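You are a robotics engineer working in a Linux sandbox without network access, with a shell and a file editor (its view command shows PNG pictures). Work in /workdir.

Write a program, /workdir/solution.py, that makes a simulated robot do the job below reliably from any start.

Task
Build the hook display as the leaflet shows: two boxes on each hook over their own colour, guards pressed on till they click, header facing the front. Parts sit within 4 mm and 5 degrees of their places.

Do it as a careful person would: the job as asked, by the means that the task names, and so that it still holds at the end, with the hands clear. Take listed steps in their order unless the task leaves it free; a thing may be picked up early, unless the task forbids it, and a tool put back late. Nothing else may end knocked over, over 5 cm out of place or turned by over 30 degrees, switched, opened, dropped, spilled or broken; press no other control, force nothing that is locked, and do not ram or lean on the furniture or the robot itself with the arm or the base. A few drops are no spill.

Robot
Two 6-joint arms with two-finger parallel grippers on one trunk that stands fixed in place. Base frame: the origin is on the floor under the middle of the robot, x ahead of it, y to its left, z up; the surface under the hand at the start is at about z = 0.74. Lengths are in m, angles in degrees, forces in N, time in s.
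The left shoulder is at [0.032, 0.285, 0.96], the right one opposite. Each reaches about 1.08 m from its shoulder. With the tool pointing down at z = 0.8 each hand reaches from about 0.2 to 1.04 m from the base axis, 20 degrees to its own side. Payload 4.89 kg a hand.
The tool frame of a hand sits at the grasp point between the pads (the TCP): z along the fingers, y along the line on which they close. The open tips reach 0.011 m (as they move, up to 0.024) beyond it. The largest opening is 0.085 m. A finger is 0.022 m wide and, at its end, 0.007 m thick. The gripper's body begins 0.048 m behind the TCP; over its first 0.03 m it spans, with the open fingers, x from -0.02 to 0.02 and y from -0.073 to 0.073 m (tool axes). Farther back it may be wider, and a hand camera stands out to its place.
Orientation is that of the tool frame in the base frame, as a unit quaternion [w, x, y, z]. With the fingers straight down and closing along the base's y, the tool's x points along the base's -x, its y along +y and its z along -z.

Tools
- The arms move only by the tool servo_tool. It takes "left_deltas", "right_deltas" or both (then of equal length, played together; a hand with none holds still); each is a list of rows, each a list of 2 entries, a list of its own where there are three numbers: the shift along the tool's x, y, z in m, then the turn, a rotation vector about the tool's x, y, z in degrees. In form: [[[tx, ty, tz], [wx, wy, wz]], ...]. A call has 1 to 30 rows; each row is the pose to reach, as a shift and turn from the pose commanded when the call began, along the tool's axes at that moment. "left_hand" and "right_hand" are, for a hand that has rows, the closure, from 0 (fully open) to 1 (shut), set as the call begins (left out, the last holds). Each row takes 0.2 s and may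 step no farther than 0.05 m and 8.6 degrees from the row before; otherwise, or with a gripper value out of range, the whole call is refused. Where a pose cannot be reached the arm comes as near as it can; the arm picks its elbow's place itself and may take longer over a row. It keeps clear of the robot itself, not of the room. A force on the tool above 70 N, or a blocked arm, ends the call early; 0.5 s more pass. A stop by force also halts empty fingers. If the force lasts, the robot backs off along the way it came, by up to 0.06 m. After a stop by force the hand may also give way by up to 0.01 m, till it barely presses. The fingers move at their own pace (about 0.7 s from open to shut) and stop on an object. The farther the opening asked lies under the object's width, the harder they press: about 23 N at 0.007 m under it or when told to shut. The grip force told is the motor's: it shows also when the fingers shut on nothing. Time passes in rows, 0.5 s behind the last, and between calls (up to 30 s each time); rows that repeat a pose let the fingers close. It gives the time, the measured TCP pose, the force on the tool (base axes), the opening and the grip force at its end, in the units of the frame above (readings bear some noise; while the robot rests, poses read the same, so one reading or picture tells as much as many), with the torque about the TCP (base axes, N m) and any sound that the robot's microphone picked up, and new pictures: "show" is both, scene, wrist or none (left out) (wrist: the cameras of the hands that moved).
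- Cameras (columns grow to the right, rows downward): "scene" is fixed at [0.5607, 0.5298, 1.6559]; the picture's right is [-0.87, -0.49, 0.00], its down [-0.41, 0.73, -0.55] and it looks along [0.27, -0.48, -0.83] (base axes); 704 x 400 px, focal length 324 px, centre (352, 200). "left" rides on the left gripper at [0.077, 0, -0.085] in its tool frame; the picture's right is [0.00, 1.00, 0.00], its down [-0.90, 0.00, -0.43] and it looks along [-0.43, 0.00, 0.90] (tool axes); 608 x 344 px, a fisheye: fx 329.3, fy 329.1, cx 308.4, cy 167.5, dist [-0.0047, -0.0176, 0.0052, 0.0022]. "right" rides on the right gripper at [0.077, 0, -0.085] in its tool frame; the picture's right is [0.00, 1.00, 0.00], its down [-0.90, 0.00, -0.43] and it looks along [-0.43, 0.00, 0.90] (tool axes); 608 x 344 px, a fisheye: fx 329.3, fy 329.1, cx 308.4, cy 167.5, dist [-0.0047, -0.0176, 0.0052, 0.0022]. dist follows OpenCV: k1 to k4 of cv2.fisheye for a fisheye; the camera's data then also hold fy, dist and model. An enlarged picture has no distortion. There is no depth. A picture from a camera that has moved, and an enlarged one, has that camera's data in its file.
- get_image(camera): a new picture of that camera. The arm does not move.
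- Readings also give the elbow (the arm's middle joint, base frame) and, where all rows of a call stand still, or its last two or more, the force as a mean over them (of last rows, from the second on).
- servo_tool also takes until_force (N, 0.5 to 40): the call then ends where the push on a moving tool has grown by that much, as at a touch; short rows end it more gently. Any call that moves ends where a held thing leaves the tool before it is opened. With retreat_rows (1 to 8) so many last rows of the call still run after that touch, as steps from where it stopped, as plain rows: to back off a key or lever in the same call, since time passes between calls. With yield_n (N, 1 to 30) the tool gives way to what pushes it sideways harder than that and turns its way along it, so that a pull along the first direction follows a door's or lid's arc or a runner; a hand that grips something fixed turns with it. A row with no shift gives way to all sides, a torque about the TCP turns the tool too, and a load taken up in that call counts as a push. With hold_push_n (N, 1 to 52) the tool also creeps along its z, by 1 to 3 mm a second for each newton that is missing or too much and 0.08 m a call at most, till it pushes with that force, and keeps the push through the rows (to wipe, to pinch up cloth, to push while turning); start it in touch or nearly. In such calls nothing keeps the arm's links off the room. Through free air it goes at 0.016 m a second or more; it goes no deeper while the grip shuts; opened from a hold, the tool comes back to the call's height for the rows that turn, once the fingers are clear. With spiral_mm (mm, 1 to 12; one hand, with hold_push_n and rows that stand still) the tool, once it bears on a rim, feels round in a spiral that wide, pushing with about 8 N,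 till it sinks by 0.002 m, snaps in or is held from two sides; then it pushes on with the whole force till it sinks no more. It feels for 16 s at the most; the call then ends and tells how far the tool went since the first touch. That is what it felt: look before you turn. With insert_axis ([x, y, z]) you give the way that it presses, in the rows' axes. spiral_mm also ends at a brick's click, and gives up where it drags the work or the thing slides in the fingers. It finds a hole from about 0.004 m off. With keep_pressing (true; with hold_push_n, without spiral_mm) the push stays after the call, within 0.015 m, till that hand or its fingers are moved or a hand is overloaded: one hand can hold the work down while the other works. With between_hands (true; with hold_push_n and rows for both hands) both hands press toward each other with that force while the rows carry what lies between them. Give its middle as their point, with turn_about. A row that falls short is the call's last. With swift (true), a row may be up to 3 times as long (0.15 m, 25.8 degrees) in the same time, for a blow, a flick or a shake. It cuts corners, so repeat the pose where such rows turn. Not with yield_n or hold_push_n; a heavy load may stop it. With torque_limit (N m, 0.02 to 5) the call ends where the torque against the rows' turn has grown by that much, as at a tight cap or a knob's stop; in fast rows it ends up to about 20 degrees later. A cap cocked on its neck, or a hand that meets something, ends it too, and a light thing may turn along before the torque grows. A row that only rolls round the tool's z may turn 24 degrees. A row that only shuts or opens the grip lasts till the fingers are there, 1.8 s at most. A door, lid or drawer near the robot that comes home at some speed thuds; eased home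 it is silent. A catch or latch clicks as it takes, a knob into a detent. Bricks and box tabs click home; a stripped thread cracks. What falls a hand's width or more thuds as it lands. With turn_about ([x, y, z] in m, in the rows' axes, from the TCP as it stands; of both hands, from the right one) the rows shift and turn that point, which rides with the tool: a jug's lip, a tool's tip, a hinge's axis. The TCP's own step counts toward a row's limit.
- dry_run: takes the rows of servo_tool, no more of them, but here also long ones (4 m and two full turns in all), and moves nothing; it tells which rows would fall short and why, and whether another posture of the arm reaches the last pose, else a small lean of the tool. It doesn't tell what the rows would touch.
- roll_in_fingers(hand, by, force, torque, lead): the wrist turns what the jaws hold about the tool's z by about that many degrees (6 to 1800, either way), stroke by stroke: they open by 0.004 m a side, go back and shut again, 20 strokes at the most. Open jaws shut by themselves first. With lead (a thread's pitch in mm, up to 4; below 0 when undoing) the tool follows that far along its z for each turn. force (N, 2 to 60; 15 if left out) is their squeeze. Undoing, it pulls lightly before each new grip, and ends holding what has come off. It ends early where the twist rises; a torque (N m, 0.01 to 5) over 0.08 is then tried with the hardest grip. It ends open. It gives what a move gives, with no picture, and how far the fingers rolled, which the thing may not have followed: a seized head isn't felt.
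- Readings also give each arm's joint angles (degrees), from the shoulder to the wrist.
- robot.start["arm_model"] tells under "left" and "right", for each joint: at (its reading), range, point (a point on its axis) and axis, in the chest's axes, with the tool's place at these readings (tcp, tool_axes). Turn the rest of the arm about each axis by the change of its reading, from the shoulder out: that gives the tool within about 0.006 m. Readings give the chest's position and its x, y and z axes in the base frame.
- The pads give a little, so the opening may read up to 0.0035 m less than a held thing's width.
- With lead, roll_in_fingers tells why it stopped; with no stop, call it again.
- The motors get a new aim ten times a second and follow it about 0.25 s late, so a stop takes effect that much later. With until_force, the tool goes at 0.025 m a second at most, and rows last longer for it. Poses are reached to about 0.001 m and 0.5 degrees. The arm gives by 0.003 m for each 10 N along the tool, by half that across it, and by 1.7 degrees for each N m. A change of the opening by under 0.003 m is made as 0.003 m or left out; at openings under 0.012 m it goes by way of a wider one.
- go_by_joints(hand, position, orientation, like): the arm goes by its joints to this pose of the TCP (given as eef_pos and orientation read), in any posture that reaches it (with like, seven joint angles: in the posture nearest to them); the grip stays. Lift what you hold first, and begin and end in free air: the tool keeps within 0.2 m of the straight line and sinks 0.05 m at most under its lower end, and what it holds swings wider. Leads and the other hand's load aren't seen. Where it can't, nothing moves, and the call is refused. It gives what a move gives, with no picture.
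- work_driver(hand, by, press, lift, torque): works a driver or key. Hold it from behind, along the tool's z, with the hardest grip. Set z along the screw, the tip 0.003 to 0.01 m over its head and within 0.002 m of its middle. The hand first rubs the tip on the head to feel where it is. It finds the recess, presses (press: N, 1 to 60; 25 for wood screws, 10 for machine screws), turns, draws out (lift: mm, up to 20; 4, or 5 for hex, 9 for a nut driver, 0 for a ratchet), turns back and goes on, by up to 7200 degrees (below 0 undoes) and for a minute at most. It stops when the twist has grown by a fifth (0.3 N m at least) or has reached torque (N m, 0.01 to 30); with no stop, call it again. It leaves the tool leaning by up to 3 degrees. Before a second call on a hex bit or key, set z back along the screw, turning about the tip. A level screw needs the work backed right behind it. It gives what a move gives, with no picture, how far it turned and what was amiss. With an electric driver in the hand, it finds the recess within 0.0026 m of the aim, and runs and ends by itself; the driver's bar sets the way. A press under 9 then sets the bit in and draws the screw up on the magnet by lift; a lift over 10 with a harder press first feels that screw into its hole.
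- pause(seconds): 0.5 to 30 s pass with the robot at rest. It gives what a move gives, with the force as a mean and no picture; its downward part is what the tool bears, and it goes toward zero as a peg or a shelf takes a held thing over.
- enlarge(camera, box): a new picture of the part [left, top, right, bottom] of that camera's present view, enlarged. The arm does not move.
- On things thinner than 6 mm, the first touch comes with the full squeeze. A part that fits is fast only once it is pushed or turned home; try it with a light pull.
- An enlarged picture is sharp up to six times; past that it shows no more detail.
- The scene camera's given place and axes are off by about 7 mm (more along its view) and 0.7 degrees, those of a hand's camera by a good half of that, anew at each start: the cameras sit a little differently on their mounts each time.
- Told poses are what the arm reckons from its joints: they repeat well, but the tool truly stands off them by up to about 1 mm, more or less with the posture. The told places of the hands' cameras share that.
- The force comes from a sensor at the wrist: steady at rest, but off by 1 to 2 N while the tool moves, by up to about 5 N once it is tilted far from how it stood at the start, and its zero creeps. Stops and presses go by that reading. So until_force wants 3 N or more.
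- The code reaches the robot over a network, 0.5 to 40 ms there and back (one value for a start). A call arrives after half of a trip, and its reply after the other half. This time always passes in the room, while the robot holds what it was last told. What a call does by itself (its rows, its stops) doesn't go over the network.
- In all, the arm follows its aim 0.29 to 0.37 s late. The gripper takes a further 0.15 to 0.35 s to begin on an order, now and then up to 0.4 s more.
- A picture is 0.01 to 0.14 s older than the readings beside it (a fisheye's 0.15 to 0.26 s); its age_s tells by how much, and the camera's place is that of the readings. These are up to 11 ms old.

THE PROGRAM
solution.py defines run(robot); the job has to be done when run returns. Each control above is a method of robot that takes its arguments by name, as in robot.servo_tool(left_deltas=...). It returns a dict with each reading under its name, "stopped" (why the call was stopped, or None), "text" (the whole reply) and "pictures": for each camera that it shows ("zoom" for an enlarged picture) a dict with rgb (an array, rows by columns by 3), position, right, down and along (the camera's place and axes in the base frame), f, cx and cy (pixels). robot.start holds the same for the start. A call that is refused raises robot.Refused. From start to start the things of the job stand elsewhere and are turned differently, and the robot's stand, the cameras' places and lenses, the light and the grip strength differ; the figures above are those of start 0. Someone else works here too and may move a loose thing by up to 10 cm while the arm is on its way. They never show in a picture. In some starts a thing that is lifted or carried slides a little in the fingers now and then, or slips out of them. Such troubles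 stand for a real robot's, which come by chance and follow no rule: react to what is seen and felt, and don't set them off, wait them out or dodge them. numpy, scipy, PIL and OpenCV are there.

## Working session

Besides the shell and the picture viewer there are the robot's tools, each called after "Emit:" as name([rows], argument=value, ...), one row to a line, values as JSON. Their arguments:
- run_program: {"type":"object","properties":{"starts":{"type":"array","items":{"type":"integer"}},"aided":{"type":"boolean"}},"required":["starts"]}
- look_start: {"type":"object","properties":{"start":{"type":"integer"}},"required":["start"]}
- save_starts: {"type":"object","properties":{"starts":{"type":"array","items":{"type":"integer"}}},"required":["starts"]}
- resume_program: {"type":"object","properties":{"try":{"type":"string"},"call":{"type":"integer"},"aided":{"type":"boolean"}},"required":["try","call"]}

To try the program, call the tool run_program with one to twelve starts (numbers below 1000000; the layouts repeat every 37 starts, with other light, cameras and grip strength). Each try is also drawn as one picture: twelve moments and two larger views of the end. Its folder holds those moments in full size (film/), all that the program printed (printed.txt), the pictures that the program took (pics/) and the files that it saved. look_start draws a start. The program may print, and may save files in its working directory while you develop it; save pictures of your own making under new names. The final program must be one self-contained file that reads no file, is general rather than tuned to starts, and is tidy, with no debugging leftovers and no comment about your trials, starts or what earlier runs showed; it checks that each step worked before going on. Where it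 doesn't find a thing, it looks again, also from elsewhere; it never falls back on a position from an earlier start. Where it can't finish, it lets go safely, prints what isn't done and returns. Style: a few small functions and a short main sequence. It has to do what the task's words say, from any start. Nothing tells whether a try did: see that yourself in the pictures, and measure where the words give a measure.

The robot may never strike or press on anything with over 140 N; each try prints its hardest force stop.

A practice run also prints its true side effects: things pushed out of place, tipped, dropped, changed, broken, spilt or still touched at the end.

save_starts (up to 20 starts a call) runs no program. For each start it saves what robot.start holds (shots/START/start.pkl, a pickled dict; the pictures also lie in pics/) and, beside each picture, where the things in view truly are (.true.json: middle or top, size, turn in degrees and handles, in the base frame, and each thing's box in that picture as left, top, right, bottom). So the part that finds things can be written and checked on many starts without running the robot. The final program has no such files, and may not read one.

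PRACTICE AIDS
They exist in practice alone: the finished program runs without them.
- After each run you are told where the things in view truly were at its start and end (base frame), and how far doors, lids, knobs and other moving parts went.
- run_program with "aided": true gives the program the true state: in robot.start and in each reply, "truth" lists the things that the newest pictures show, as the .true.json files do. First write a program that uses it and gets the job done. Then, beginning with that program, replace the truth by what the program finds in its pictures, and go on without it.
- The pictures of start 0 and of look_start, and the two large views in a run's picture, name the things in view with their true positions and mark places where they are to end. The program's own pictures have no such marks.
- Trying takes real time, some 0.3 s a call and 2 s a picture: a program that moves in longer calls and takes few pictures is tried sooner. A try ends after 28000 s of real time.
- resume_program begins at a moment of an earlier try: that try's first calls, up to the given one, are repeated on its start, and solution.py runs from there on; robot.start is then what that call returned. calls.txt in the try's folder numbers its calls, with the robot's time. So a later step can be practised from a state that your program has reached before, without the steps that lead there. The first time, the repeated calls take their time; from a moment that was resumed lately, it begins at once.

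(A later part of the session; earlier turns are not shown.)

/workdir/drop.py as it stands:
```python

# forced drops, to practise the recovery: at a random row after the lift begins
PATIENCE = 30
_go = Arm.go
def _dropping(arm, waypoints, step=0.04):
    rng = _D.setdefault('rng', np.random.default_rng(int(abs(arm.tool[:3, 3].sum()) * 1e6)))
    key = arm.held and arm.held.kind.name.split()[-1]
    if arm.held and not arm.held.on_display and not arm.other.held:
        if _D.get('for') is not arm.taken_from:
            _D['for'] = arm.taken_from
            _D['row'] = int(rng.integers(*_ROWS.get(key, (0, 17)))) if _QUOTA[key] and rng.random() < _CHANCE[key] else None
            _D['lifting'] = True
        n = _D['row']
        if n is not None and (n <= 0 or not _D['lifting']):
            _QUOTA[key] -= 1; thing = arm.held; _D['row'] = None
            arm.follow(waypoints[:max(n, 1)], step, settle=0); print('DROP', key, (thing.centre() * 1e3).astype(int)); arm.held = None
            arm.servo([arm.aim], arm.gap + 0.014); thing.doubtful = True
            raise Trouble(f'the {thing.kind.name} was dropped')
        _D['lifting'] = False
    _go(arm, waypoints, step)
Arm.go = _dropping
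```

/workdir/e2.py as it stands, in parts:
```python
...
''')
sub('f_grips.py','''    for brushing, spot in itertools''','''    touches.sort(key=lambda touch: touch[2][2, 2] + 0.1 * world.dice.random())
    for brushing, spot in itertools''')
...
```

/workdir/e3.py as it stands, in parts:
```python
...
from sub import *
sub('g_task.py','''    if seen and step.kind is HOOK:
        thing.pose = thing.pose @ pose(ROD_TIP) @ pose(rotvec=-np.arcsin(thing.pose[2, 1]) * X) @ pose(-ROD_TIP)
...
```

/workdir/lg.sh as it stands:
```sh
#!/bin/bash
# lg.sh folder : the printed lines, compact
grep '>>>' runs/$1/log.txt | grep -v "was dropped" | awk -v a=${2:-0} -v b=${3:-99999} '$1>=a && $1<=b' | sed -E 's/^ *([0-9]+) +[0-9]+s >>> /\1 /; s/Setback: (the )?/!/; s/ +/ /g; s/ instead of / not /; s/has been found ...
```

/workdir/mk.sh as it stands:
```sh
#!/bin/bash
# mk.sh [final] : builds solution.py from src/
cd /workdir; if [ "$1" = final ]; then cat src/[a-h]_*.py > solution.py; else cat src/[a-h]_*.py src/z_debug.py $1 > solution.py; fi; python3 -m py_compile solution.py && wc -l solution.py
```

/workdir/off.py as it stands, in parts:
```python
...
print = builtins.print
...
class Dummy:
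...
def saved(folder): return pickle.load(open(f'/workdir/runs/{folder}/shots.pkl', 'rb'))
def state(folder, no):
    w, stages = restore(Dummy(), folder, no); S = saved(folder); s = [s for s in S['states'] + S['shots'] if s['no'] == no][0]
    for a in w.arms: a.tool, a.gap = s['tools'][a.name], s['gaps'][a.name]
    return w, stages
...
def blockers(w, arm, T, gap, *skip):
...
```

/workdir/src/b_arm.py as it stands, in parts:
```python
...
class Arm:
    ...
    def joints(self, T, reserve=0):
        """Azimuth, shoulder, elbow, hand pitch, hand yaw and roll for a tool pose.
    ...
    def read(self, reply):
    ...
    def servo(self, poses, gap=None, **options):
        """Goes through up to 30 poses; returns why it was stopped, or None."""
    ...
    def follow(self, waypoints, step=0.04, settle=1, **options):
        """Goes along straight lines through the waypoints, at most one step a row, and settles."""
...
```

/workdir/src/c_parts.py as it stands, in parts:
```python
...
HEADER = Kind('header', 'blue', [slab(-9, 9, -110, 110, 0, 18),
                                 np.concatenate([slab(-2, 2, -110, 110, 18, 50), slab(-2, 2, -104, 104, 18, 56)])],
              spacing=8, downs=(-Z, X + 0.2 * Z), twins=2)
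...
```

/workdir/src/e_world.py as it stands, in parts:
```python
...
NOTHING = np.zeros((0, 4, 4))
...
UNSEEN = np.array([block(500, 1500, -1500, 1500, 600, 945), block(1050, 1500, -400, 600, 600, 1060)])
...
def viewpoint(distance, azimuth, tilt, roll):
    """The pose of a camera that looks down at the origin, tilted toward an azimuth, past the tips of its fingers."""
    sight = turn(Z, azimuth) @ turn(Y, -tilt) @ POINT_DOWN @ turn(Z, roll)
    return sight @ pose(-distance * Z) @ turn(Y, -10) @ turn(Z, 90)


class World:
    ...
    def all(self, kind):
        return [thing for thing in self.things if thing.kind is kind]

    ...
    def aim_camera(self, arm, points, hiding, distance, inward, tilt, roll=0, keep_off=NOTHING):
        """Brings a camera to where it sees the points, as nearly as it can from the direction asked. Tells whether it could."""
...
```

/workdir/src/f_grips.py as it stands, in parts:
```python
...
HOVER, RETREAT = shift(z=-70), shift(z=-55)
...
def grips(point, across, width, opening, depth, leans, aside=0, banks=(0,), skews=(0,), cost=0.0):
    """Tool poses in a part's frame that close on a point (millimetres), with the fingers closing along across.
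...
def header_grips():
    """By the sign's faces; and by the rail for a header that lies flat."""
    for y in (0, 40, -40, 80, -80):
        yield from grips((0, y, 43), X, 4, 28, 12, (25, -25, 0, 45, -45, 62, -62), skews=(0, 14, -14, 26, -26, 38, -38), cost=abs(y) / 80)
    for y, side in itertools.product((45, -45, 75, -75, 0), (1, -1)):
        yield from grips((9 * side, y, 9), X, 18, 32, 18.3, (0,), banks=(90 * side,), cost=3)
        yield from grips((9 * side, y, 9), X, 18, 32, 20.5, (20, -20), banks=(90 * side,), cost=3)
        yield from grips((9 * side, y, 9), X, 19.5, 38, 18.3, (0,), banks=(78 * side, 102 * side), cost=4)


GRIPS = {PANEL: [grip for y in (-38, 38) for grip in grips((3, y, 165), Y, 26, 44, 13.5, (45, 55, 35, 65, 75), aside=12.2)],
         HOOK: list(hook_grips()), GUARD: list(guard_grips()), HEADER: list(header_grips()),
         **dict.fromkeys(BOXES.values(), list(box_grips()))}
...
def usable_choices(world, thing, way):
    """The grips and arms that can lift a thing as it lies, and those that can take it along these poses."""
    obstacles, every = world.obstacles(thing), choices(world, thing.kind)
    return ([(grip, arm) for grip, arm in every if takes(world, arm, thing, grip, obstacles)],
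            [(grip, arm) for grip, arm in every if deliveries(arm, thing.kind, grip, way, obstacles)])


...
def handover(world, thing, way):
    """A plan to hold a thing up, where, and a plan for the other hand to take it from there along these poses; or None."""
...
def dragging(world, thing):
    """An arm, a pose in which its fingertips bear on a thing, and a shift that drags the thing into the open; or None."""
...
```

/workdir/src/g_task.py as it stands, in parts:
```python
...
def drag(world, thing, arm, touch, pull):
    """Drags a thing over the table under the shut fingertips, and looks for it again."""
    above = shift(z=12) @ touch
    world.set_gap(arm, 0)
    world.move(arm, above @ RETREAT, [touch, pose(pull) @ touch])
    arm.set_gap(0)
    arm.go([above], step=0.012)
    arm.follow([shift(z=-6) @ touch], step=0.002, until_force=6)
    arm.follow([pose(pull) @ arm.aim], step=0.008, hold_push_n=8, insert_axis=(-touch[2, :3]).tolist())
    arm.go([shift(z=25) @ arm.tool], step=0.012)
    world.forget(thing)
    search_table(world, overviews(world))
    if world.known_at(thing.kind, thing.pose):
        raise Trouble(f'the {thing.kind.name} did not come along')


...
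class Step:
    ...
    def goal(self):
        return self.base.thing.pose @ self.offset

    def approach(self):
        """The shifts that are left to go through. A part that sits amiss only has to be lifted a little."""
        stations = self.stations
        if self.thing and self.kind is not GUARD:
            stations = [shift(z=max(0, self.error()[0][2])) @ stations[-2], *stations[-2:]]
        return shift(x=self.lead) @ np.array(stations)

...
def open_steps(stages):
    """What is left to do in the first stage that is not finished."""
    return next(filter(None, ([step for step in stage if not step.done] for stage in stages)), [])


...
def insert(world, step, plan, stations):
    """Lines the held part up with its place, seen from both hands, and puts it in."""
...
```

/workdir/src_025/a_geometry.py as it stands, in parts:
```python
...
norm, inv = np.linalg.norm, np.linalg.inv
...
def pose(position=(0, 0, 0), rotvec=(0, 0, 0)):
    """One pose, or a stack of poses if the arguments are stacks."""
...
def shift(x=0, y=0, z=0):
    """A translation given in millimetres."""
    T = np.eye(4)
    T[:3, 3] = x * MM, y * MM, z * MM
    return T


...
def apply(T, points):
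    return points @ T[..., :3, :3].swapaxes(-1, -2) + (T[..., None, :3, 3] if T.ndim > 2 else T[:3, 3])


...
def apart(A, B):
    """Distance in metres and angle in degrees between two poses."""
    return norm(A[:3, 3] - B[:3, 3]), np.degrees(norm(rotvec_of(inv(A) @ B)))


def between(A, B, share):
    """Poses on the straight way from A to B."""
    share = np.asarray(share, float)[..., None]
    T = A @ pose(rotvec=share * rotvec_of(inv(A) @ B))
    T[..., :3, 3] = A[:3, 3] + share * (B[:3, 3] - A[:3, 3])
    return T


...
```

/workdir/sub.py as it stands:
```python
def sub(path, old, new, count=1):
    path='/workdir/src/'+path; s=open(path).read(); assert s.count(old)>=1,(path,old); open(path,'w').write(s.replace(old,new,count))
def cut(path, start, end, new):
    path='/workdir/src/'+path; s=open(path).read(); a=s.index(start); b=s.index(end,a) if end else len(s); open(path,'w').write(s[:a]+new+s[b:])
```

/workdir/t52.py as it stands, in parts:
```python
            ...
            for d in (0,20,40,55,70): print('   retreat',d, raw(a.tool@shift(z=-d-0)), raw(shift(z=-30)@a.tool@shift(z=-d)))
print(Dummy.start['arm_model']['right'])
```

Emit:
resume_program(try="025_start75", call=559, aided=true)

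```text
start 75: the program ran to its end; ended at 1533 s after 115 calls; force stops 0; side effects: none; picture: runs/027_start75/film.png
truly, at the start (base frame, m): peg panel middle [1.012, -0.428, 0.835], turned -103.0 degrees; header sign middle [1.042, 0.027, 0.768], turned -66.0 degrees; display hook middle [0.878, -0.357, 0.779], turned -90.0 degrees; lens wipes box middle [0.726, 0.152, 0.787], turned -90.0 degrees; lens wipes box middle [0.797, 0.193, 0.787], turned -78.0 degrees; display hook middle [0.878, -0.407, 0.779], turned -90.0 degrees; shoe wipes box middle [0.875, 0.315, 0.787], turned -94.0 degrees; shoe wipes box middle [0.904, 0.082, 0.787], turned -118.0 degrees; display hook middle [0.878, -0.457, 0.779], turned -90.0 degrees; stain wipes box middle [0.74, 0.079, 0.787], turned -101.0 degrees; stain wipes box middle [0.945, 0.191, 0.787], turned -119.0 degrees; tip guard middle [0.685, -0.274, 0.75], turned -61.0 degrees; tip guard middle [0.731, -0.288, 0.75], turned 106.0 degrees; tip guard middle [0.784, -0.332, 0.75], turned -80.0 degrees; hook rest middle [0.906, -0.407, 0.768], turned -90.0 degrees; display foot middle [0.845, -0.1, 0.763], turned -90.0 degrees
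truly, at the end (base frame, m): peg panel middle [0.884, -0.1, 0.845], turned -90.0 degrees; header sign middle [0.979, 0.209, 0.747], turned -100.0 degrees; display hook middle [0.845, -0.175, 0.895], turned -90.0 degrees; lens wipes box middle [0.835, -0.024, 0.847], turned -90.0 degrees; lens wipes box middle [0.857, -0.024, 0.847], turned -90.0 degrees; display hook middle [0.845, -0.024, 0.895], turned -90.0 degrees; shoe wipes box middle [0.834, -0.099, 0.847], turned -90.0 degrees; shoe wipes box middle [0.857, -0.1, 0.847], turned -90.0 degrees; display hook middle [0.845, -0.1, 0.895], turned -90.0 degrees; stain wipes box middle [0.832, -0.175, 0.847], turned 90.0 degrees; stain wipes box middle [0.858, -0.175, 0.847], turned -90.0 degrees; tip guard middle [0.801, -0.024, 0.883], turned -91.0 degrees; tip guard middle [0.801, -0.1, 0.883], turned 90.0 degrees; tip guard middle [0.801, -0.175, 0.883], turned -91.0 degrees; display foot middle [0.845, -0.1, 0.763], turned -90.0 degrees; hook rest middle [0.906, -0.407, 0.768], turned -90.0 degrees
TRUE panel 1.1; hook 2.1; box -0 -0 1 2 1 -1 2.0; guard 2.4; header 380.9
559 drag header left [-18 259   0] | 591 drag header left [-151    0    0] | 600 !left arm was stopped: fell short. | 624 amiss front yellow box [-4.   0.2  0.6] 0.6 | 624 amiss rear red box [-3.3  0.1  0.9] 1.0 | 671 open ['header'] ...  | real 1920 s
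```

```bash
cd /workdir; awk '$1>=559 && $1<=626' runs/027_start75/log.txt | grep -v "refit .*box\|CHECK\|refit guard\|refit hook" | cut -c1-200 | head -30; cat > t.py <<'E'
exec(open('/workdir/off.py').read())
F='027_start75'; print([(s['no'],s['tag'][0]) for s in saved(F)['states']])
w,stages=state(F,591); step=open_steps(stages)[0]; t=w.all(HEADER)[0]
print(np.round(t.pose[:3]*[1,1,1,1000],2)); print(np.round(w.furniture[-1][:3]*1000))
a,T,pull=dragging(w,t); print(a.name,np.round(T[:3]*[1,1,1,1000],2),pull, np.degrees(a.joints(T)), np.degrees(a.joints(pose(pull)@T)))
s=[s for s in saved(F)['states'] if s['no']==600][0]; print(np.round(s['tools']['left'][:3]*[1,1,1,1000],2), np.round(s['arms']['left']['aim'][:3,3]*1000))
E
python3 t.py; sed -n 590,602p runs/027_start75/calls.txt | tr '\n' '|'
```

```text
559   0s >>> drag header left [-18 259   0]
563 1274s    stopped: row 7 (left hand): the force on the tool changed by as much as was asked; the comman
581 1318s    truth [('header sign', [978, 209, 747], 100), ('tip guard', [801, -24, 883], 92), ('tip guard', [801, -100, 883], 92), ('tip guard', [801, -175, 883], 92)]
581 1318s    find header [([976, 210, 747], 'E [-1.3  1.1  0. ] tilt 100', [-1.0, 0.0, -0.2])]
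581 1318s print evidence 0.208
591 1342s    find header [([976, 210, 747], 'E [-1.1  1.1  0. ] tilt 100', [-1.0, -0.0, -0.2])]
591 1342s print evidence 0.477
591 1342s >>> drag header left [-151    0    0]
596 1368s    stopped: row 11 (left hand): the force on the tool changed by as much as was asked; the comma
600 1380s >>> Setback: the left arm was stopped: fell short.
600 1380s RECOVER
614 1409s INSPECT
624 1434s    refit panel [617, 619, 622, 624] q 0.84 ok [-0.1  0.3 -0. ] [-0.  -0.4  0.3] E [-0.1  0.5  1.2] tilt 1
624 1434s >>> amiss front yellow box [-4.   0.2  0.6] 0.6
624 1434s >>> amiss rear red box [-3.3  0.1  0.9] 1.0
624 1434s    truth [('header sign', [979, 209, 747], 100), ('tip guard', [801, -24, 883], 92), ('tip guard', [801, -100, 883], 92), ('tip guard', [801, -175, 883], 92)]
624 1434s    find header [([978, 209, 747], 'E [-0.5  0.9  0. ] tilt 100', [-1.0, 0.0, -0.2])]
624 1434s print evidence 0.208
[(559, 'w'), (591, 'w'), (600, 'r'), (614, 'i'), (634, 'w'), (652, 'w')]
[[ -0.2   0.2   1.  949.8]
 [  0.    1.   -0.2 215.3]
 [ -1.   -0.   -0.2 752.1]]
[[  14.   -5.   82. 1215.]
 [   0.  230.    2.   -7.]
 [  -8.    0.  143.  870.]]
left [[  0.   -1.    0.  960.1]
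 [ -1.   -0.   -0.3 227.3]
 [  0.3   0.   -1.  780.4]] [-0.2 -0.  -0. ] [ 0.2 75.4 22.4  0.1 75.  89.7] [ 0.2 49.7 74.6  0.1 75.  89.7]
[[  -0.7   -0.7    0.2  767.3]
 [  -0.7    0.7    0.2   11.8]
 [  -0.3    0.    -0.9 1036.3]] [ 767.   12. 1036.]
590 1342.5 s servo_tool|591 1342.5 s enlarge|592 1360.1 s servo_tool|593 1362.8 s servo_tool|594 1363.7 s servo_tool|595 1365.8 s servo_tool|596 1368.4 s servo_tool|597 1373.1 s servo_tool|598 1374.4 s servo_tool|599 1375.5 s servo_tool|600 1379.7 s servo_tool|601 1381.0 s servo_tool|602 1384.5 s servo_tool|
```

```bash
cd /workdir && cat > t.py <<'E'
exec(open('/workdir/off.py').read())
F='027_start75'
w,stages=state(F,591); step=open_steps(stages)[0]; t=w.all(HEADER)[0]
way=[*(step.goal() @ step.approach()[:-1]), step.goal()]
L,D=usable_choices(w,t,way); print('lift',[([g is x for g in GRIPS[HEADER]].index(True),a.name) for x,a in L],len(D))
arm=w.arms[0]
for gi,g in enumerate(GRIPS[HEADER]):
    T=t.pose@g.taken
    if g.width>0.01 and T[2,2]<-0.2 and gi%2==0 and abs(g.taken[1,3])<0.05: print(gi,np.round(T[:3,2],2),(T[:3,3]*1e3).astype(int),blockers(w,arm,T,g.opening,t),arm.joints(T@HOVER,4) is not None)
s=[s for s in saved(F)['states'] if s['no']==600][0]; E=s['tools']['left']; print(np.degrees(arm.joints(E)), s['tools']['right'][:3,3])
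for d in ((10, 22), (58, 31), (-25, 35),(-60, 30), (100, 30), (25, 46)):
    T=pose(apply(w.table,np.array([0.03,0.21,0])))@viewpoint(0.45,-d[0],d[1],0)@inv(arm.mount); print(d,(T[:3,3]*1e3).astype(int),apart(T,E),arm.joints(T) is not None and np.degrees(arm.joints(T)))
E
python3 t.py; grep -c . runs/027_start75/printed.txt; grep -l "fell short" runs/*/log.txt; grep -h -B3 "fell short" runs/02[2-6]*/log.txt | cut -c1-150 | head
```

```text
lift [] 319
500 [-0.2  0.  -1. ] [971 256 777] unreachable False
502 [-0.1  0.4 -0.9] [970 249 778] unreachable False
506 [-0.4  0.1 -0.9] [975 256 776] unreachable False
508 [-0.4  0.1 -0.9] [975 256 776] unreachable False
520 [-0.2  0.  -1. ] [954 168 777] unreachable False
524 [-0.2 -0.3 -0.9] [956 175 778] unreachable False
526 [-0.4  0.1 -0.9] [958 167 776] unreachable False
528 [-0.4  0.1 -0.9] [958 167 776] unreachable False
580 [-0.2  0.  -1. ] [963 212 777] unreachable False
582 [-0.1  0.4 -0.9] [962 205 778] unreachable False
584 [-0.2 -0.3 -0.9] [964 219 778] unreachable False
586 [-0.4  0.1 -0.9] [966 211 776] unreachable False
588 [-0.4  0.1 -0.9] [966 211 776] unreachable False
[-25.7  44.5  46.8  -6.3 107.5  69.9] [ 0.5 -0.4  1.1]
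(10, 22) [ 793  133 1081] (np.float64(0.1327193358411276), np.float64(56.33152100807346)) [-11.6  37.3  50.8  -6.6  90.2   1.6]
(58, 31) [ 803  233 1064] (np.float64(0.22658859164206743), np.float64(103.17139558178637)) [  0.2  31.2  64.8  -8.3  76.8 -57.2]
(-25, 35) [ 732   52 1054] (np.float64(0.056729666539145254), np.float64(20.164680358033515)) [-23.1  31.8  67.2 -13.4 104.4  46.4]
(-60, 30) [ 810    7 1066] (np.float64(0.05304040242353176), np.float64(15.3919858064001)) False
(100, 30) [ 897  246 1066] (np.float64(0.2701159274016403), np.float64(145.16162316135586)) False
(25, 46) [ 680  209 1018] (np.float64(0.2168117898980009), np.float64(71.03084437473841)) [ -2.7  12.1 107.9 -28.6  78.8 -19.4]
2
runs/024_start52/log.txt
runs/027_start75/log.txt
167 442s    refit panel [166, 167] q 0.95 ok [0.1 0.6 0. ] [-0.   0.1  0.2] E [-0.4  0.1  1.2] tilt 0
167 442s    refit hook [166, 167] q 0.87 ok [0.5 3.1 0.4] [ 0.4 -0.3 -5.6] E [ 0.4 -0.8  0.3] tilt 91
169 447s    open right [ 835.  -127.2  915.9] [-1.5  2.5 -3.1]
171 449s >>> Setback: the right arm was stopped: fell short.
```

```bash
cd /workdir && cat > e1.py <<'E'
import sys; sys.path.insert(0,'/workdir')
from sub import *
cut('f_grips.py','''        yield from grips((9 * side, y, 9), X, 18, 32, 18.3''','''

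GRIPS''','''        yield from grips((9 * side, y, 9), X, 18, 32, 20.5, (20, -20), banks=(90 * side,), cost=3)
        for skew in (0, 6, -6, 13, -13):
            width, depth = 18 + abs(skew) / 6.5, 18.3 if abs(skew) < 10 else 15.5
            yield from grips((9 * side, y, 9), X, width, width + 14, depth, (0,), banks=(90 * side + skew,), skews=(skew,),
                             cost=3 + abs(skew) / 12)
''')
sub('g_task.py','''    arm.follow([pose(pull) @ arm.aim], step=0.008, hold_push_n=8, insert_axis=(-touch[2, :3]).tolist())
''','''    stroke = between(arm.aim, pose(pull) @ arm.aim, np.linspace(-0.25, 1, 30).clip(0))
    arm.servo(stroke, hold_push_n=11, insert_axis=(-touch[2, :3]).tolist())
''')
E
python3 e1.py; cat > t.py <<'E'
exec(open('/workdir/off.py').read())
F='027_start75'
w,stages=state(F,591); step=open_steps(stages)[0]; t=w.all(HEADER)[0]
way=[*(step.goal() @ step.approach()[:-1]), step.goal()]
L,D=usable_choices(w,t,way); print('lift',[([g is x for g in GRIPS[HEADER]].index(True),a.name) for x,a in L],len(D)); h=handover(w,t,way); print(h and (h[0].cost,h[2].cost))
arm=w.arms[0]; a,T,pull=dragging(w,t)
s=[s for s in saved(F)['states'] if s['no']==600][0]; E=s['tools']['left']
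w.arms[1].tool=s['tools']['right']; arm.tool=arm.aim=shift(z=25)@pose(pull)@T; arm.gap=0
def go(way,step=0):
    print(len(way)); 
    for T in way[::2]+way[-1:]: print((T[:3,3]*1e3).astype(int),np.degrees(arm.joints(T)),'%.3f %.1f'%apart(T,E))
arm.go=go
w.aim_camera(arm,apply(w.table, np.array([[0.03, 0.21, 0]])),NOTHING,0.45,-60,30,keep_off=UNSEEN[:1])
F='024_start52'; S=saved(F); s=[s for s in S['states'] if s['no']==171][0]; p=[s for s in S['shots'] if s['no']==167][0]
for x in (p,s): print((x['tools']['right'][:3,3]*1e3).astype(int),np.round(x['tools']['right'][:3,2],2),np.degrees(w.arms[1].joints(x['tools']['right'])), (x['tools']['left'][:3,3]*1e3).astype(int))
print([ (a['joints'] if 0 else [j['range'] for j in a['joints']]) if isinstance(a,dict) and 'joints' in a else str(a)[:600] for a in [Dummy.start['arm_model']['left']]])
E
python3 t.py; sed -n 168,172p runs/024_start52/calls.txt | tr '\n' '|'
```

```text
lift [(516, 'left'), (517, 'left'), (544, 'left'), (545, 'left'), (572, 'left'), (573, 'left'), (600, 'left'), (601, 'left'), (628, 'left'), (629, 'left')] 315
(np.float64(8.914302895179715), np.float64(3.988116392392863))
16
[808 226 805] [ 0.2 47.7 74.   0.1 75.  89.7] 0.318 55.5
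[804 208 826] [-2.  46.4 72.8 -0.5 77.7 88.1] 0.290 50.7
[798 172 868] [-6.4 44.2 69.7 -1.6 83.1 84.9] 0.235 41.3
[791 137 910] [-10.8  42.8  65.7  -2.6  88.5  81.7] 0.179 32.0
[784 101 952] [-15.2  42.2  60.7  -3.7  94.   78.4] 0.124 22.7
[777  65 994] [-19.5  42.5  54.8  -4.7  99.4  75. ] 0.069 13.5
[ 771   30 1036] [-23.6  43.6  47.8  -5.8 104.8  71.5] 0.019 4.4
[ 767   12 1056] [-25.6  44.5  43.7  -6.4 107.5  69.7] 0.021 0.1
[ 767   12 1056] [-25.6  44.5  43.7  -6.4 107.5  69.7] 0.021 0.1
[ 753 -143  917] [-0.3  0.9 -0. ] [ -6.4  66.3  40.5  89.8  26.1 -90.4] [ 757  -23 1087]
168 445.1 s servo_tool|169 446.6 s servo_tool|170 447.8 s servo_tool|171 448.8 s servo_tool|172 450.3 s servo_tool|AttributeError: 'NoneType' object has no attribute 'degrees'

The above exception was the direct cause of the following exception:

Traceback (most recent call last):
  File "/workdir/t.py", line 15, in <module>
    for x in (p,s): print((x['tools']['right'][:3,3]*1e3).astype(int),np.round(x['tools']['right'][:3,2],2),np.degrees(w.arms[1].joints(x['tools']['right'])), (x['tools']['left'][:3,3]*1e3).astype(int))
                                                                                                            ~~~~~~~~~~^^^^^^^^^^^^^^^^^^^^^^^^^^^^^^^^^^^^^^^
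TypeError: loop of ufunc does not support argument 0 of type NoneType which has no callable degrees method
```

```bash
cd /workdir && cat > e1.py <<'E'
import sys; sys.path.insert(0,'/workdir')
from sub import *
sub('g_task.py','''    arm.go([shift(z=25) @ arm.tool], step=0.012)
''','''    arm.aim = arm.tool
    arm.go([shift(z=25) @ arm.aim], step=0.012)
''')
E
python3 e1.py; python3 lying.py panel 12 1 v | cut -c1-150; awk '$1>=36 && $1<=58' runs/022_start45/log.txt | cut -c1-170; sed -n 38,52p runs/022_start45/calls.txt | tr '\n' '|';  for d in 017_start38 019_start44 024_start53; do sed -n 41,45p runs/$d/calls.txt | tr '\n' '|'; grep -h -B3 -m1 slipped runs/$d/log.txt | cut -c1-150; done
```

```text
38 panel posture 0 at [ 195 -231   26] yaw 170 ['NONE'] 1 s
44 panel posture 0 at [ 181 -142   26] yaw 150 ['NONE'] 1 s
45 panel posture 0 at [ 160 -335   25] yaw -125 ['NONE'] 1 s
46 panel posture 0 at [ 228 -217   25] yaw -6 ['NONE'] 1 s
47 panel posture 0 at [ 183 -287   26] yaw 149 ['direct 3'] 0 s
48 panel posture 0 at [ 175 -173   25] yaw -159 ['NONE'] 1 s
38 panel posture 0 at [ 193 -275   26] yaw -173 ['NONE'] 1 s
44 panel posture 0 at [ 225 -170   26] yaw -80 ['NONE'] 1 s
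45 panel posture 0 at [ 189 -271   25] yaw 73 ['NONE'] 1 s
46 panel posture 0 at [ 203 -225   25] yaw 109 ['NONE'] 1 s
47 panel posture 0 at [ 168 -256   26] yaw -105 ['drag right [ -68 -223] lean 30', 'NONE'] 2 s
48 panel posture 0 at [145 -81  25] yaw -97 ['NONE'] 2 s
panel {'NONE': 10, 'direct': 1, 'drag NONE': 1}
 38 123s    refit panel [38] q 0.96 ok [ 0.4 -0.  -0.4] [0.1 0.1 0.2] E [-0.2  0.4  0.8] tilt 0
 44 135s    gap 25.5 force [ 0.4 -0.8 -2.9]
 50 152s    refit foot [49, 50] q 0.95 ok [-0.1  0.3 -0. ] [ 0. -0. -0.] E [-0.5  0.5 -0. ] tilt 0
 50 152s    refit panel [49, 50] q 0.94 ok [-0.6 -0.1  1. ] [-0.1  0.3  0.1] E [-0.   0.1  0.8] tilt 1
 52 158s    open right [ 835.3 -149.5  756.7] [ 1.1 -3.2  2.3]
 56 163s    refit foot [55, 56] q 0.97 ok [ 0.1  0.  -0. ] [ 0.  0. -0.] E [-0.4  0.5 -0. ] tilt 0
 56 163s    refit panel [55, 56] q 0.94 ok [-0.3  0.2  0. ] [-0.   0.2  0.1] E [-0.5  0.7  1.3] tilt 0
 56 163s CHECK panel [-0.1  0.2  0.8] 0.2 deg done
 56 163s PICK hook right grip 8 cost 1.3 [ 820.7 -338.3  779.3]
38 123.2 s enlarge|39 125.3 s servo_tool|40 126.8 s servo_tool|41 130.0 s servo_tool|42 131.3 s servo_tool|43 133.1 s servo_tool|44 135.0 s servo_tool|45 142.0 s servo_tool|46 143.2 s servo_tool|47 147.5 s servo_tool|48 152.5 s servo_tool|49 152.7 s enlarge|50 153.2 s enlarge|51 156.5 s servo_tool|52 158.3 s servo_tool|41 115.5 s servo_tool|42 116.6 s servo_tool|43 117.8 s servo_tool|44 119.1 s servo_tool|45 120.6 s servo_tool| 35 100s PICK panel right grip 0 cost 0.5 [1011.2 -428.2  836.1]
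 38 110s    refit panel [38] q 0.96 ok [ 0.9 -0.6 -1.1] [-0.1 -0.1  0.2] E [ 0.1 -0.8  0. ] tilt 0
 44 119s    stopped: stopped in row 5 (right hand): the held thing left the tool; the commanded pose is now the measured one
 44 119s >>> Setback: the panel slipped out of the fingers.
41 116.1 s servo_tool|42 117.1 s servo_tool|43 119.2 s servo_tool|44 120.5 s servo_tool|45 121.9 s servo_tool| 35 100s PICK panel right grip 0 cost 0.9 [ 999.5 -242.9  836.9]
 38 110s    refit panel [38] q 0.95 ok [ 1.7  0.1 -0.5] [-0.   0.5  0.4] E [2.3 0.2 1.4] tilt 0
 44 120s    stopped: stopped in row 5 (right hand): the held thing left the tool; the commanded pose is now the measured one
 44 120s >>> Setback: the panel slipped out of the fingers.
41 115.7 s servo_tool|42 116.8 s servo_tool|43 118.0 s servo_tool|44 119.6 s servo_tool|45 121.0 s servo_tool| 35  99s PICK panel right grip 0 cost 0.8 [1065.7 -374.1  836. ]
 38 110s    refit panel [38] q 0.98 ok [-0.5 -0.2 -0.3] [-0.1  0.4 -0.2] E [-0.8  1.7  0.7] tilt 0
 44 120s    stopped: row 5 (right hand): the held thing left the tool; the commanded pose is now the meas
 44 120s >>> Setback: the panel slipped out of the fingers.
```

```bash
cd /workdir && for x in "019_start10 119" "022_start10 141" "022_start10 232" "022_start10 436" "025_start80 259"; do set -- $x; echo "== $x: $(awk -v n=$2 '$1>=n-3 && $1<=n {printf "%s %s | ", $1, $2}' runs/$1/calls.txt)"; awk -v n=$2 '$1>=n-4 && $1<=n' runs/$1/log.txt | grep "gap\|stopped\|heard" | cut -c1-110; done; grep -c PICK runs/019_start10/log.txt runs/022_start10/log.txt runs/017_start38/log.txt runs/019_start44/log.txt runs/024_start53/log.txt runs/025_start80/log.txt; ls -d runs/*start38 runs/*start44 runs/*start10; grep -l "left the tool" runs/*/log.txt runs/*/printed.txt 2>/dev/null | tr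 '\n' ' '; cat slides.py | head -20
```

```text
== 019_start10 119: 116 245.8 | 117 245.8 | 118 245.9 | 119 249.0 | 
== 022_start10 141: 138 309.4 | 139 311.0 | 140 314.9 | 141 318.8 | 
139 311s    gap 49.2 force [0.3 0.1 1.3]
141 319s    stopped: row 15 (left hand): the held thing left the tool; the commanded pose is now the meas
141 319s    heard:  thud
== 022_start10 232: 229 513.1 | 230 514.6 | 231 516.2 | 232 520.2 | 
231 516s    gap 49.2 force [0.5 1.  2.1]
232 520s    stopped: row 16 (left hand): the held thing left the tool; the commanded pose is now the meas
232 520s    heard:  thud
== 022_start10 436: 433 991.6 | 434 993.2 | 435 994.8 | 436 998.2 | 
435 995s    gap 3.9 force [ 1.2 -0.7  0.8]
436 998s    stopped: row 8 (left hand): the held thing left the tool; the commanded pose is now the measu
== 025_start80 259: 256 571.6 | 257 573.6 | 258 575.0 | 259 578.5 | 
258 575s    gap 49.6 force [-0.5 -1.4  3.1]
259 578s    stopped: row 15 (left hand): the held thing left the tool; the commanded pose is now the meas
259 578s    heard:  thud
runs/019_start10/log.txt:19
runs/022_start10/log.txt:18
runs/017_start38/log.txt:17
runs/019_start44/log.txt:14
runs/024_start53/log.txt:1
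runs/025_start80/log.txt:23
runs/008_start10
runs/009_start10
runs/017_start10
runs/017_start38
runs/019_start10
runs/019_start38
runs/019_start44
runs/021_start38
runs/022_start10
runs/022_start38
runs/022_start44
runs/017_start38/log.txt runs/019_start44/log.txt runs/019_start45/log.txt runs/022_start10/log.txt runs/024_start53/log.txt runs/025_start75/log.txt runs/025_start80/log.txt runs/008_start10/printed.txt runs/009_start2/printed.txt import glob,re,collections,numpy as np
D=collections.defaultdict(list)
for f in sorted(glob.glob('runs/0[12]*/log.txt')):
    if f[5:8]<'015': continue
    cur=None
    for l in open(f):
        m=re.search(r'PICK (.*?) (left|right) grip (\d+)',l)
        if m: cur=[m.group(1),m.group(3),False]; continue
        if cur and '   gap' in l: cur[2]=True; continue
        if 'DROP' in l or 'Setback' in l: cur=None
        if cur and cur[2]:
            m=re.search(r'refit %s \[\d+, \d+\] q (\S+) ok \[(.*?)\] \[(.*?)\]'%cur[0],l)
            if m:
                D[cur[0].split()[-1]].append((np.array(m.group(2).split(),float),np.array(m.group(3).split(),float),f[5:16],cur[1],l.split()[0])); cur=None
for k,v in D.items():
    d=np.array([np.linalg.norm(x[0]) for x in v]); a=np.array([np.linalg.norm(x[1]) for x in v])
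    print(k,len(v),'median %.1f mm %.1f deg'%(np.median(d),np.median(a)))
    for i in np.argsort(-(d+a/2))[:7]: print('    ',*v[i])
```

```bash
cd /workdir && cat > dP.py <<'E'
_QUOTA = {'hook': 0, 'box': 0, 'guard': 0, 'header': 0, 'panel': 1}; _CHANCE = {'hook': 0.6, 'box': 0.35, 'guard': 0.6, 'header': 1, 'panel': 1}
_ROWS = {'panel': (2, 16)}
_open = open_steps
def open_steps(stages): return _open(stages[:1])
ROUNDS = 4
E
./mk.sh "dP.py drop.py"
```

```text
1974 solution.py
```

Emit:
run_program(starts=[81,82,83,84,85], aided=true)

```text
start 81: the program ran to its end; ended at 378 s after 181 calls; force stops 0; side effects: none; picture: runs/028_start81/film.png
truly, at the start (base frame, m): peg panel middle [0.999, -0.243, 0.835], turned -78.0 degrees; header sign middle [0.948, 0.165, 0.768], turned -67.0 degrees; display hook middle [0.829, -0.285, 0.779], turned -106.0 degrees; lens wipes box middle [0.665, 0.229, 0.787], turned -82.0 degrees; lens wipes box middle [0.864, 0.344, 0.787], turned 144.0 degrees; display hook middle [0.815, -0.333, 0.779], turned -106.0 degrees; shoe wipes box middle [0.784, 0.259, 0.787], turned 86.0 degrees; shoe wipes box middle [0.777, 0.16, 0.787], turned 37.0 degrees; display hook middle [0.801, -0.381, 0.779], turned -106.0 degrees; stain wipes box middle [0.641, 0.052, 0.787], turned -100.0 degrees; stain wipes box middle [0.825, 0.264, 0.787], turned -90.0 degrees; tip guard middle [0.746, -0.26, 0.75], turned -125.0 degrees; tip guard middle [0.636, -0.262, 0.75], turned -121.0 degrees; tip guard middle [0.723, -0.309, 0.75], turned -57.0 degrees; hook rest middle [0.842, -0.341, 0.768], turned -106.0 degrees; display foot middle [0.795, -0.05, 0.763], turned -90.0 degrees
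truly, at the end (base frame, m): peg panel middle [0.835, -0.049, 0.845], turned -90.0 degrees; header sign middle [0.948, 0.165, 0.768], turned -67.0 degrees; display hook middle [0.829, -0.285, 0.779], turned -106.0 degrees; lens wipes box middle [0.665, 0.229, 0.787], turned -82.0 degrees; lens wipes box middle [0.864, 0.344, 0.787], turned 144.0 degrees; display hook middle [0.815, -0.333, 0.779], turned -106.0 degrees; shoe wipes box middle [0.784, 0.259, 0.787], turned 86.0 degrees; shoe wipes box middle [0.777, 0.16, 0.787], turned 37.0 degrees; display hook middle [0.801, -0.381, 0.779], turned -106.0 degrees; stain wipes box middle [0.641, 0.052, 0.787], turned -100.0 degrees; stain wipes box middle [0.825, 0.264, 0.787], turned -90.0 degrees; tip guard middle [0.746, -0.26, 0.75], turned -125.0 degrees; tip guard middle [0.636, -0.262, 0.75], turned -121.0 degrees; tip guard middle [0.723, -0.309, 0.75], turned -57.0 degrees
TRUE panel 1.5; hook 334.0; box -32 -168 -168 -7 -143 -143 251.7; guard 316.3; header 302.5
46 DROP panel [835 -50 916] | 47 !panel was dropped. | 76 amiss panel [ 0.   0.5 15.5] 8.0 | 90 The panel met resistance; lining it up again. | 95 The panel met resistance; lining it up again. | 100 The panel met resistance; lining it up again. | 105 The panel met resistance; lining it up again. | 110 The panel met resistance; lining it up again. | 115 The panel met resistance; lining it up again. ... ['178 Not done: hook over teal, hook over yellow, hook over red, rear teal b'] | real 570 s

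start 82: the program ran to its end; ended at 234 s after 94 calls; force stops 0; side effects: none; picture: runs/028_start82/film.png
truly, at the start (base frame, m): peg panel middle [0.982, -0.465, 0.835], turned -77.0 degrees; header sign middle [0.874, 0.255, 0.768], turned -85.0 degrees; display hook middle [0.82, -0.339, 0.779], turned -101.0 degrees; lens wipes box middle [0.643, 0.059, 0.787], turned -65.0 degrees; lens wipes box middle [0.819, 0.213, 0.787], turned -113.0 degrees; display hook middle [0.811, -0.388, 0.779], turned -101.0 degrees; shoe wipes box middle [0.73, 0.254, 0.787], turned -101.0 degrees; shoe wipes box middle [0.874, 0.077, 0.787], turned 38.0 degrees; display hook middle [0.802, -0.437, 0.779], turned -101.0 degrees; stain wipes box middle [0.71, 0.037, 0.787], turned -117.0 degrees; stain wipes box middle [0.808, 0.092, 0.787], turned 71.0 degrees; tip guard middle [0.654, -0.366, 0.75], turned -105.0 degrees; tip guard middle [0.719, -0.395, 0.75], turned -101.0 degrees; tip guard middle [0.683, -0.514, 0.75], turned -125.0 degrees; hook rest middle [0.839, -0.393, 0.768], turned -101.0 degrees; display foot middle [0.795, -0.15, 0.763], turned -90.0 degrees
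truly, at the end (base frame, m): peg panel middle [0.835, -0.15, 0.845], turned -90.0 degrees; header sign middle [0.874, 0.255, 0.768], turned -85.0 degrees; display hook middle [0.82, -0.339, 0.779], turned -101.0 degrees; lens wipes box middle [0.643, 0.059, 0.787], turned -65.0 degrees; lens wipes box middle [0.819, 0.213, 0.787], turned -113.0 degrees; display hook middle [0.811, -0.388, 0.779], turned -101.0 degrees; shoe wipes box middle [0.73, 0.254, 0.787], turned -101.0 degrees; shoe wipes box middle [0.874, 0.077, 0.787], turned 38.0 degrees; display hook middle [0.802, -0.437, 0.779], turned -101.0 degrees; stain wipes box middle [0.71, 0.037, 0.787], turned -117.0 degrees; stain wipes box middle [0.808, 0.092, 0.787], turned 71.0 degrees; tip guard middle [0.654, -0.366, 0.75], turned -105.0 degrees; tip guard middle [0.719, -0.395, 0.75], turned -101.0 degrees; tip guard middle [0.683, -0.514, 0.75], turned -125.0 degrees; night pad pack middle [0.6, 0.762, 1.117], turned 1.0 degrees; night pad pack middle [0.73, 0.762, 1.117], turned 1.0 degrees
TRUE panel 0.5; hook 290.9; box -98 -98 -98 -73 -73 -73 286.8; guard 336.3; header 445.3
47 DROP panel [ 835 -150  916] | 48 !panel was dropped. | 91 Not done: hook over teal, hook over yellow, hook over red, rear teal b ...  | real 331 s

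start 83: the program ran to its end; ended at 266 s after 113 calls; force stops 0; side effects: none; picture: runs/028_start83/film.png
truly, at the start (base frame, m): peg panel middle [1.061, -0.301, 0.835], turned -108.0 degrees; header sign middle [1.018, 0.123, 0.768], turned -133.0 degrees; display hook middle [0.906, -0.308, 0.779], turned -106.0 degrees; lens wipes box middle [0.701, 0.185, 0.787], turned -114.0 degrees; lens wipes box middle [0.804, 0.246, 0.787], turned -52.0 degrees; display hook middle [0.892, -0.356, 0.779], turned -106.0 degrees; shoe wipes box middle [0.685, 0.31, 0.787], turned -88.0 degrees; shoe wipes box middle [0.887, 0.124, 0.787], turned -146.0 degrees; display hook middle [0.879, -0.405, 0.779], turned -106.0 degrees; stain wipes box middle [0.722, 0.078, 0.787], turned -98.0 degrees; stain wipes box middle [0.886, 0.211, 0.787], turned -126.0 degrees; tip guard middle [0.853, -0.21, 0.75], turned -84.0 degrees; tip guard middle [0.744, -0.227, 0.75], turned -116.0 degrees; tip guard middle [0.815, -0.333, 0.75], turned 177.0 degrees; display foot middle [0.845, -0.05, 0.763], turned -90.0 degrees; hook rest middle [0.919, -0.364, 0.768], turned -106.0 degrees
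truly, at the end (base frame, m): peg panel middle [0.885, -0.05, 0.845], turned -90.0 degrees; header sign middle [1.018, 0.123, 0.768], turned -133.0 degrees; display hook middle [0.906, -0.308, 0.779], turned -106.0 degrees; lens wipes box middle [0.701, 0.185, 0.787], turned -114.0 degrees; lens wipes box middle [0.804, 0.246, 0.787], turned -52.0 degrees; display hook middle [0.892, -0.356, 0.779], turned -106.0 degrees; shoe wipes box middle [0.685, 0.31, 0.787], turned -88.0 degrees; shoe wipes box middle [0.887, 0.124, 0.787], turned -146.0 degrees; display hook middle [0.879, -0.405, 0.779], turned -106.0 degrees; stain wipes box middle [0.722, 0.078, 0.787], turned -98.0 degrees; stain wipes box middle [0.886, 0.211, 0.787], turned -126.0 degrees; tip guard middle [0.853, -0.21, 0.75], turned -84.0 degrees; tip guard middle [0.744, -0.227, 0.75], turned -116.0 degrees; tip guard middle [0.815, -0.333, 0.75], turned 177.0 degrees
TRUE panel 0.5; hook 359.1; box 30 30 -136 54 -111 -111 252.1; guard 276.6; header 283.5
46 DROP panel [884 -50 900] | 47 !panel was dropped. | 76 amiss panel [ 0.1  6.7 15.1] 7.7 | 110 Not done: hook over teal, hook over yellow, hook over red, rear teal b ...  | real 373 s

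start 84: the program ran to its end; ended at 763 s after 206 calls; force stops 0; side effects: none; picture: runs/028_start84/film.png
truly, at the start (base frame, m): peg panel middle [1.012, -0.323, 0.835], turned -88.0 degrees; header sign middle [1.003, -0.048, 0.768], turned 84.0 degrees; display hook middle [0.879, -0.295, 0.779], turned -118.0 degrees; lens wipes box middle [0.825, 0.152, 0.787], turned -90.0 degrees; lens wipes box middle [0.845, 0.265, 0.787], turned -51.0 degrees; display hook middle [0.855, -0.339, 0.779], turned -118.0 degrees; shoe wipes box middle [0.72, 0.319, 0.787], turned -88.0 degrees; shoe wipes box middle [0.916, 0.125, 0.787], turned -118.0 degrees; display hook middle [0.832, -0.383, 0.779], turned -118.0 degrees; stain wipes box middle [0.763, 0.107, 0.787], turned -76.0 degrees; stain wipes box middle [0.916, 0.209, 0.787], turned -84.0 degrees; tip guard middle [0.7, -0.244, 0.75], turned -55.0 degrees; tip guard middle [0.748, -0.321, 0.75], turned -120.0 degrees; tip guard middle [0.758, -0.446, 0.75], turned 49.0 degrees; hook rest middle [0.88, -0.352, 0.768], turned -118.0 degrees; display foot middle [0.845, -0.1, 0.763], turned -90.0 degrees
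truly, at the end (base frame, m): peg panel middle [0.908, -0.25, 0.788], turned -86.0 degrees; header sign middle [1.003, -0.048, 0.768], turned 84.0 degrees; display hook middle [0.841, -0.299, 0.779], turned -104.0 degrees; lens wipes box middle [0.825, 0.152, 0.787], turned -90.0 degrees; lens wipes box middle [0.845, 0.265, 0.787], turned -51.0 degrees; display hook middle [0.829, -0.348, 0.779], turned -104.0 degrees; shoe wipes box middle [0.72, 0.319, 0.787], turned -88.0 degrees; shoe wipes box middle [0.916, 0.125, 0.787], turned -118.0 degrees; display hook middle [0.817, -0.396, 0.779], turned -104.0 degrees; stain wipes box middle [0.763, 0.107, 0.787], turned -76.0 degrees; stain wipes box middle [0.916, 0.209, 0.787], turned -84.0 degrees; tip guard middle [0.7, -0.244, 0.75], turned -55.0 degrees; tip guard middle [0.748, -0.321, 0.75], turned -120.0 degrees; tip guard middle [0.758, -0.446, 0.75], turned 49.0 degrees; night pad pack middle [0.65, 0.812, 1.117], turned 1.0 degrees
TRUE panel 162.3; hook 299.1; box 59 -94 -94 -70 -70 -70 304.3; guard 277.5; header 222.2
46 DROP panel [ 954 -223  906] | 47 !panel was dropped. | 96 Setback: no part for the panel has been found that can be gripped. | 153 Setback: no part for the panel has been found that can be gripped. | 199 Setback: no part for the panel has been found that can be gripped. | 203 Not done: panel, hook over teal, hook over yellow, hook over red, rear ...  | real 1265 s

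start 85: the program ran to its end; ended at 523 s after 179 calls; force stops 0; side effects: none; picture: runs/028_start85/film.png
truly, at the start (base frame, m): peg panel middle [0.95, -0.194, 0.835], turned -85.0 degrees; header sign middle [0.962, 0.297, 0.768], turned 145.0 degrees; display hook middle [0.8, -0.244, 0.779], turned -100.0 degrees; lens wipes box middle [0.746, 0.282, 0.787], turned -119.0 degrees; lens wipes box middle [0.765, 0.413, 0.787], turned -86.0 degrees; display hook middle [0.791, -0.294, 0.779], turned -100.0 degrees; shoe wipes box middle [0.671, 0.375, 0.787], turned -107.0 degrees; shoe wipes box middle [0.816, 0.178, 0.787], turned -75.0 degrees; display hook middle [0.783, -0.343, 0.779], turned -100.0 degrees; stain wipes box middle [0.666, 0.197, 0.787], turned -75.0 degrees; stain wipes box middle [0.821, 0.263, 0.787], turned -97.0 degrees; tip guard middle [0.646, -0.088, 0.75], turned -147.0 degrees; tip guard middle [0.727, -0.188, 0.75], turned -85.0 degrees; tip guard middle [0.655, -0.319, 0.75], turned 162.0 degrees; hook rest middle [0.819, -0.298, 0.768], turned -100.0 degrees; display foot middle [0.795, 0.0, 0.763], turned -90.0 degrees
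truly, at the end (base frame, m): peg panel middle [0.912, -0.438, 0.756], turned -84.0 degrees; header sign middle [0.962, 0.297, 0.768], turned 145.0 degrees; display hook middle [0.756, -0.255, 0.779], turned -90.0 degrees; lens wipes box middle [0.746, 0.282, 0.787], turned -119.0 degrees; lens wipes box middle [0.765, 0.413, 0.787], turned -86.0 degrees; display hook middle [0.756, -0.304, 0.779], turned -90.0 degrees; shoe wipes box middle [0.671, 0.375, 0.787], turned -107.0 degrees; shoe wipes box middle [0.816, 0.178, 0.787], turned -75.0 degrees; display hook middle [0.756, -0.354, 0.779], turned -90.0 degrees; stain wipes box middle [0.666, 0.197, 0.787], turned -75.0 degrees; stain wipes box middle [0.821, 0.263, 0.787], turned -97.0 degrees; tip guard middle [0.646, -0.088, 0.75], turned -147.0 degrees; tip guard middle [0.727, -0.188, 0.75], turned -85.0 degrees; tip guard middle [0.655, -0.319, 0.75], turned 162.0 degrees
TRUE panel 453.6; hook 353.5; box 8 8 8 33 33 33 263.1; guard 237.4; header 370.3
46 DROP panel [890 -97 893] | 47 !panel was dropped. | 86 drag panel right [ -70 -370    0] | 116 Setback: no part for the panel has been found that can be gripped. | 172 Setback: no part for the panel has been found that can be gripped. | 176 Not done: panel, hook over teal, hook over yellow, hook over red, rear ...  | real 762 s
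```

```bash
cd /workdir && for s in 81 83 84 85; do ./lg.sh 028_start$s 0 999 900; done; grep "find panel\|near panel" runs/028_start8[45]/log.txt | cut -c10-170 | head -14; python3 - <<'E'
import cv2,numpy as np
ims=[cv2.imread(f'/workdir/runs/028_start{s}/film.png') for s in (84,85)]
cv2.imwrite('/workdir/v/m.png',np.vstack([im[400:990] for im in ims]))
E
```

```text
46 DROP panel [835 -50 916]|76 amiss panel [ 0. 0.5 15.5] 8.0|90 The panel met resistance.|95 The panel met resistance.|100 The panel met resistance.|105 The panel met resistance.|110 The panel met resistance.|115 The panel met resistance.|116 !panel does not go in.|116 set down panel|144 amiss panel [-0.3 6.1 16.7] 4.4|178 Not done: hook over teal, hook over yellow, hook over red, rear teal bo|

46 DROP panel [884 -50 900]|76 amiss panel [ 0.1 6.7 15.1] 7.7|110 Not done: hook over teal, hook over yellow, hook over red, rear teal bo|

46 DROP panel [ 954 -223 906]|96 !no part for the panel -.|153 !no part for the panel -.|199 !no part for the panel -.|203 Not done: panel, hook over teal, hook over yellow, hook over red, rear |

46 DROP panel [890 -97 893]|86 drag panel right [ -70 -370 0]|116 !no part for the panel -.|172 !no part for the panel -.|176 Not done: panel, hook over teal, hook over yellow, hook over red, rear |

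start84/log.txt: 19  41s    find panel holder [([1012, -323, 752], '', [0.0, -0.0, 1.0])]
start84/log.txt: 19  41s    near panel ([1012, -323, 837], 'E [ 0.5 -0.3  2. ] tilt 0')
start84/log.txt: 75 195s    near panel None
start84/log.txt: 75 195s    near panel None
start84/log.txt: 75 195s    find panel []
start84/log.txt: 85 230s    near panel None
start84/log.txt: 85 230s    find panel []
start84/log.txt: 96 275s    near panel None
start84/log.txt: 96 275s    find panel []
start84/log.txt:120 342s    near panel None
start84/log.txt:120 342s    near panel None
start84/log.txt:120 342s    find panel []
start84/log.txt:130 402s    near panel None
start84/log.txt:130 402s    find panel []
```

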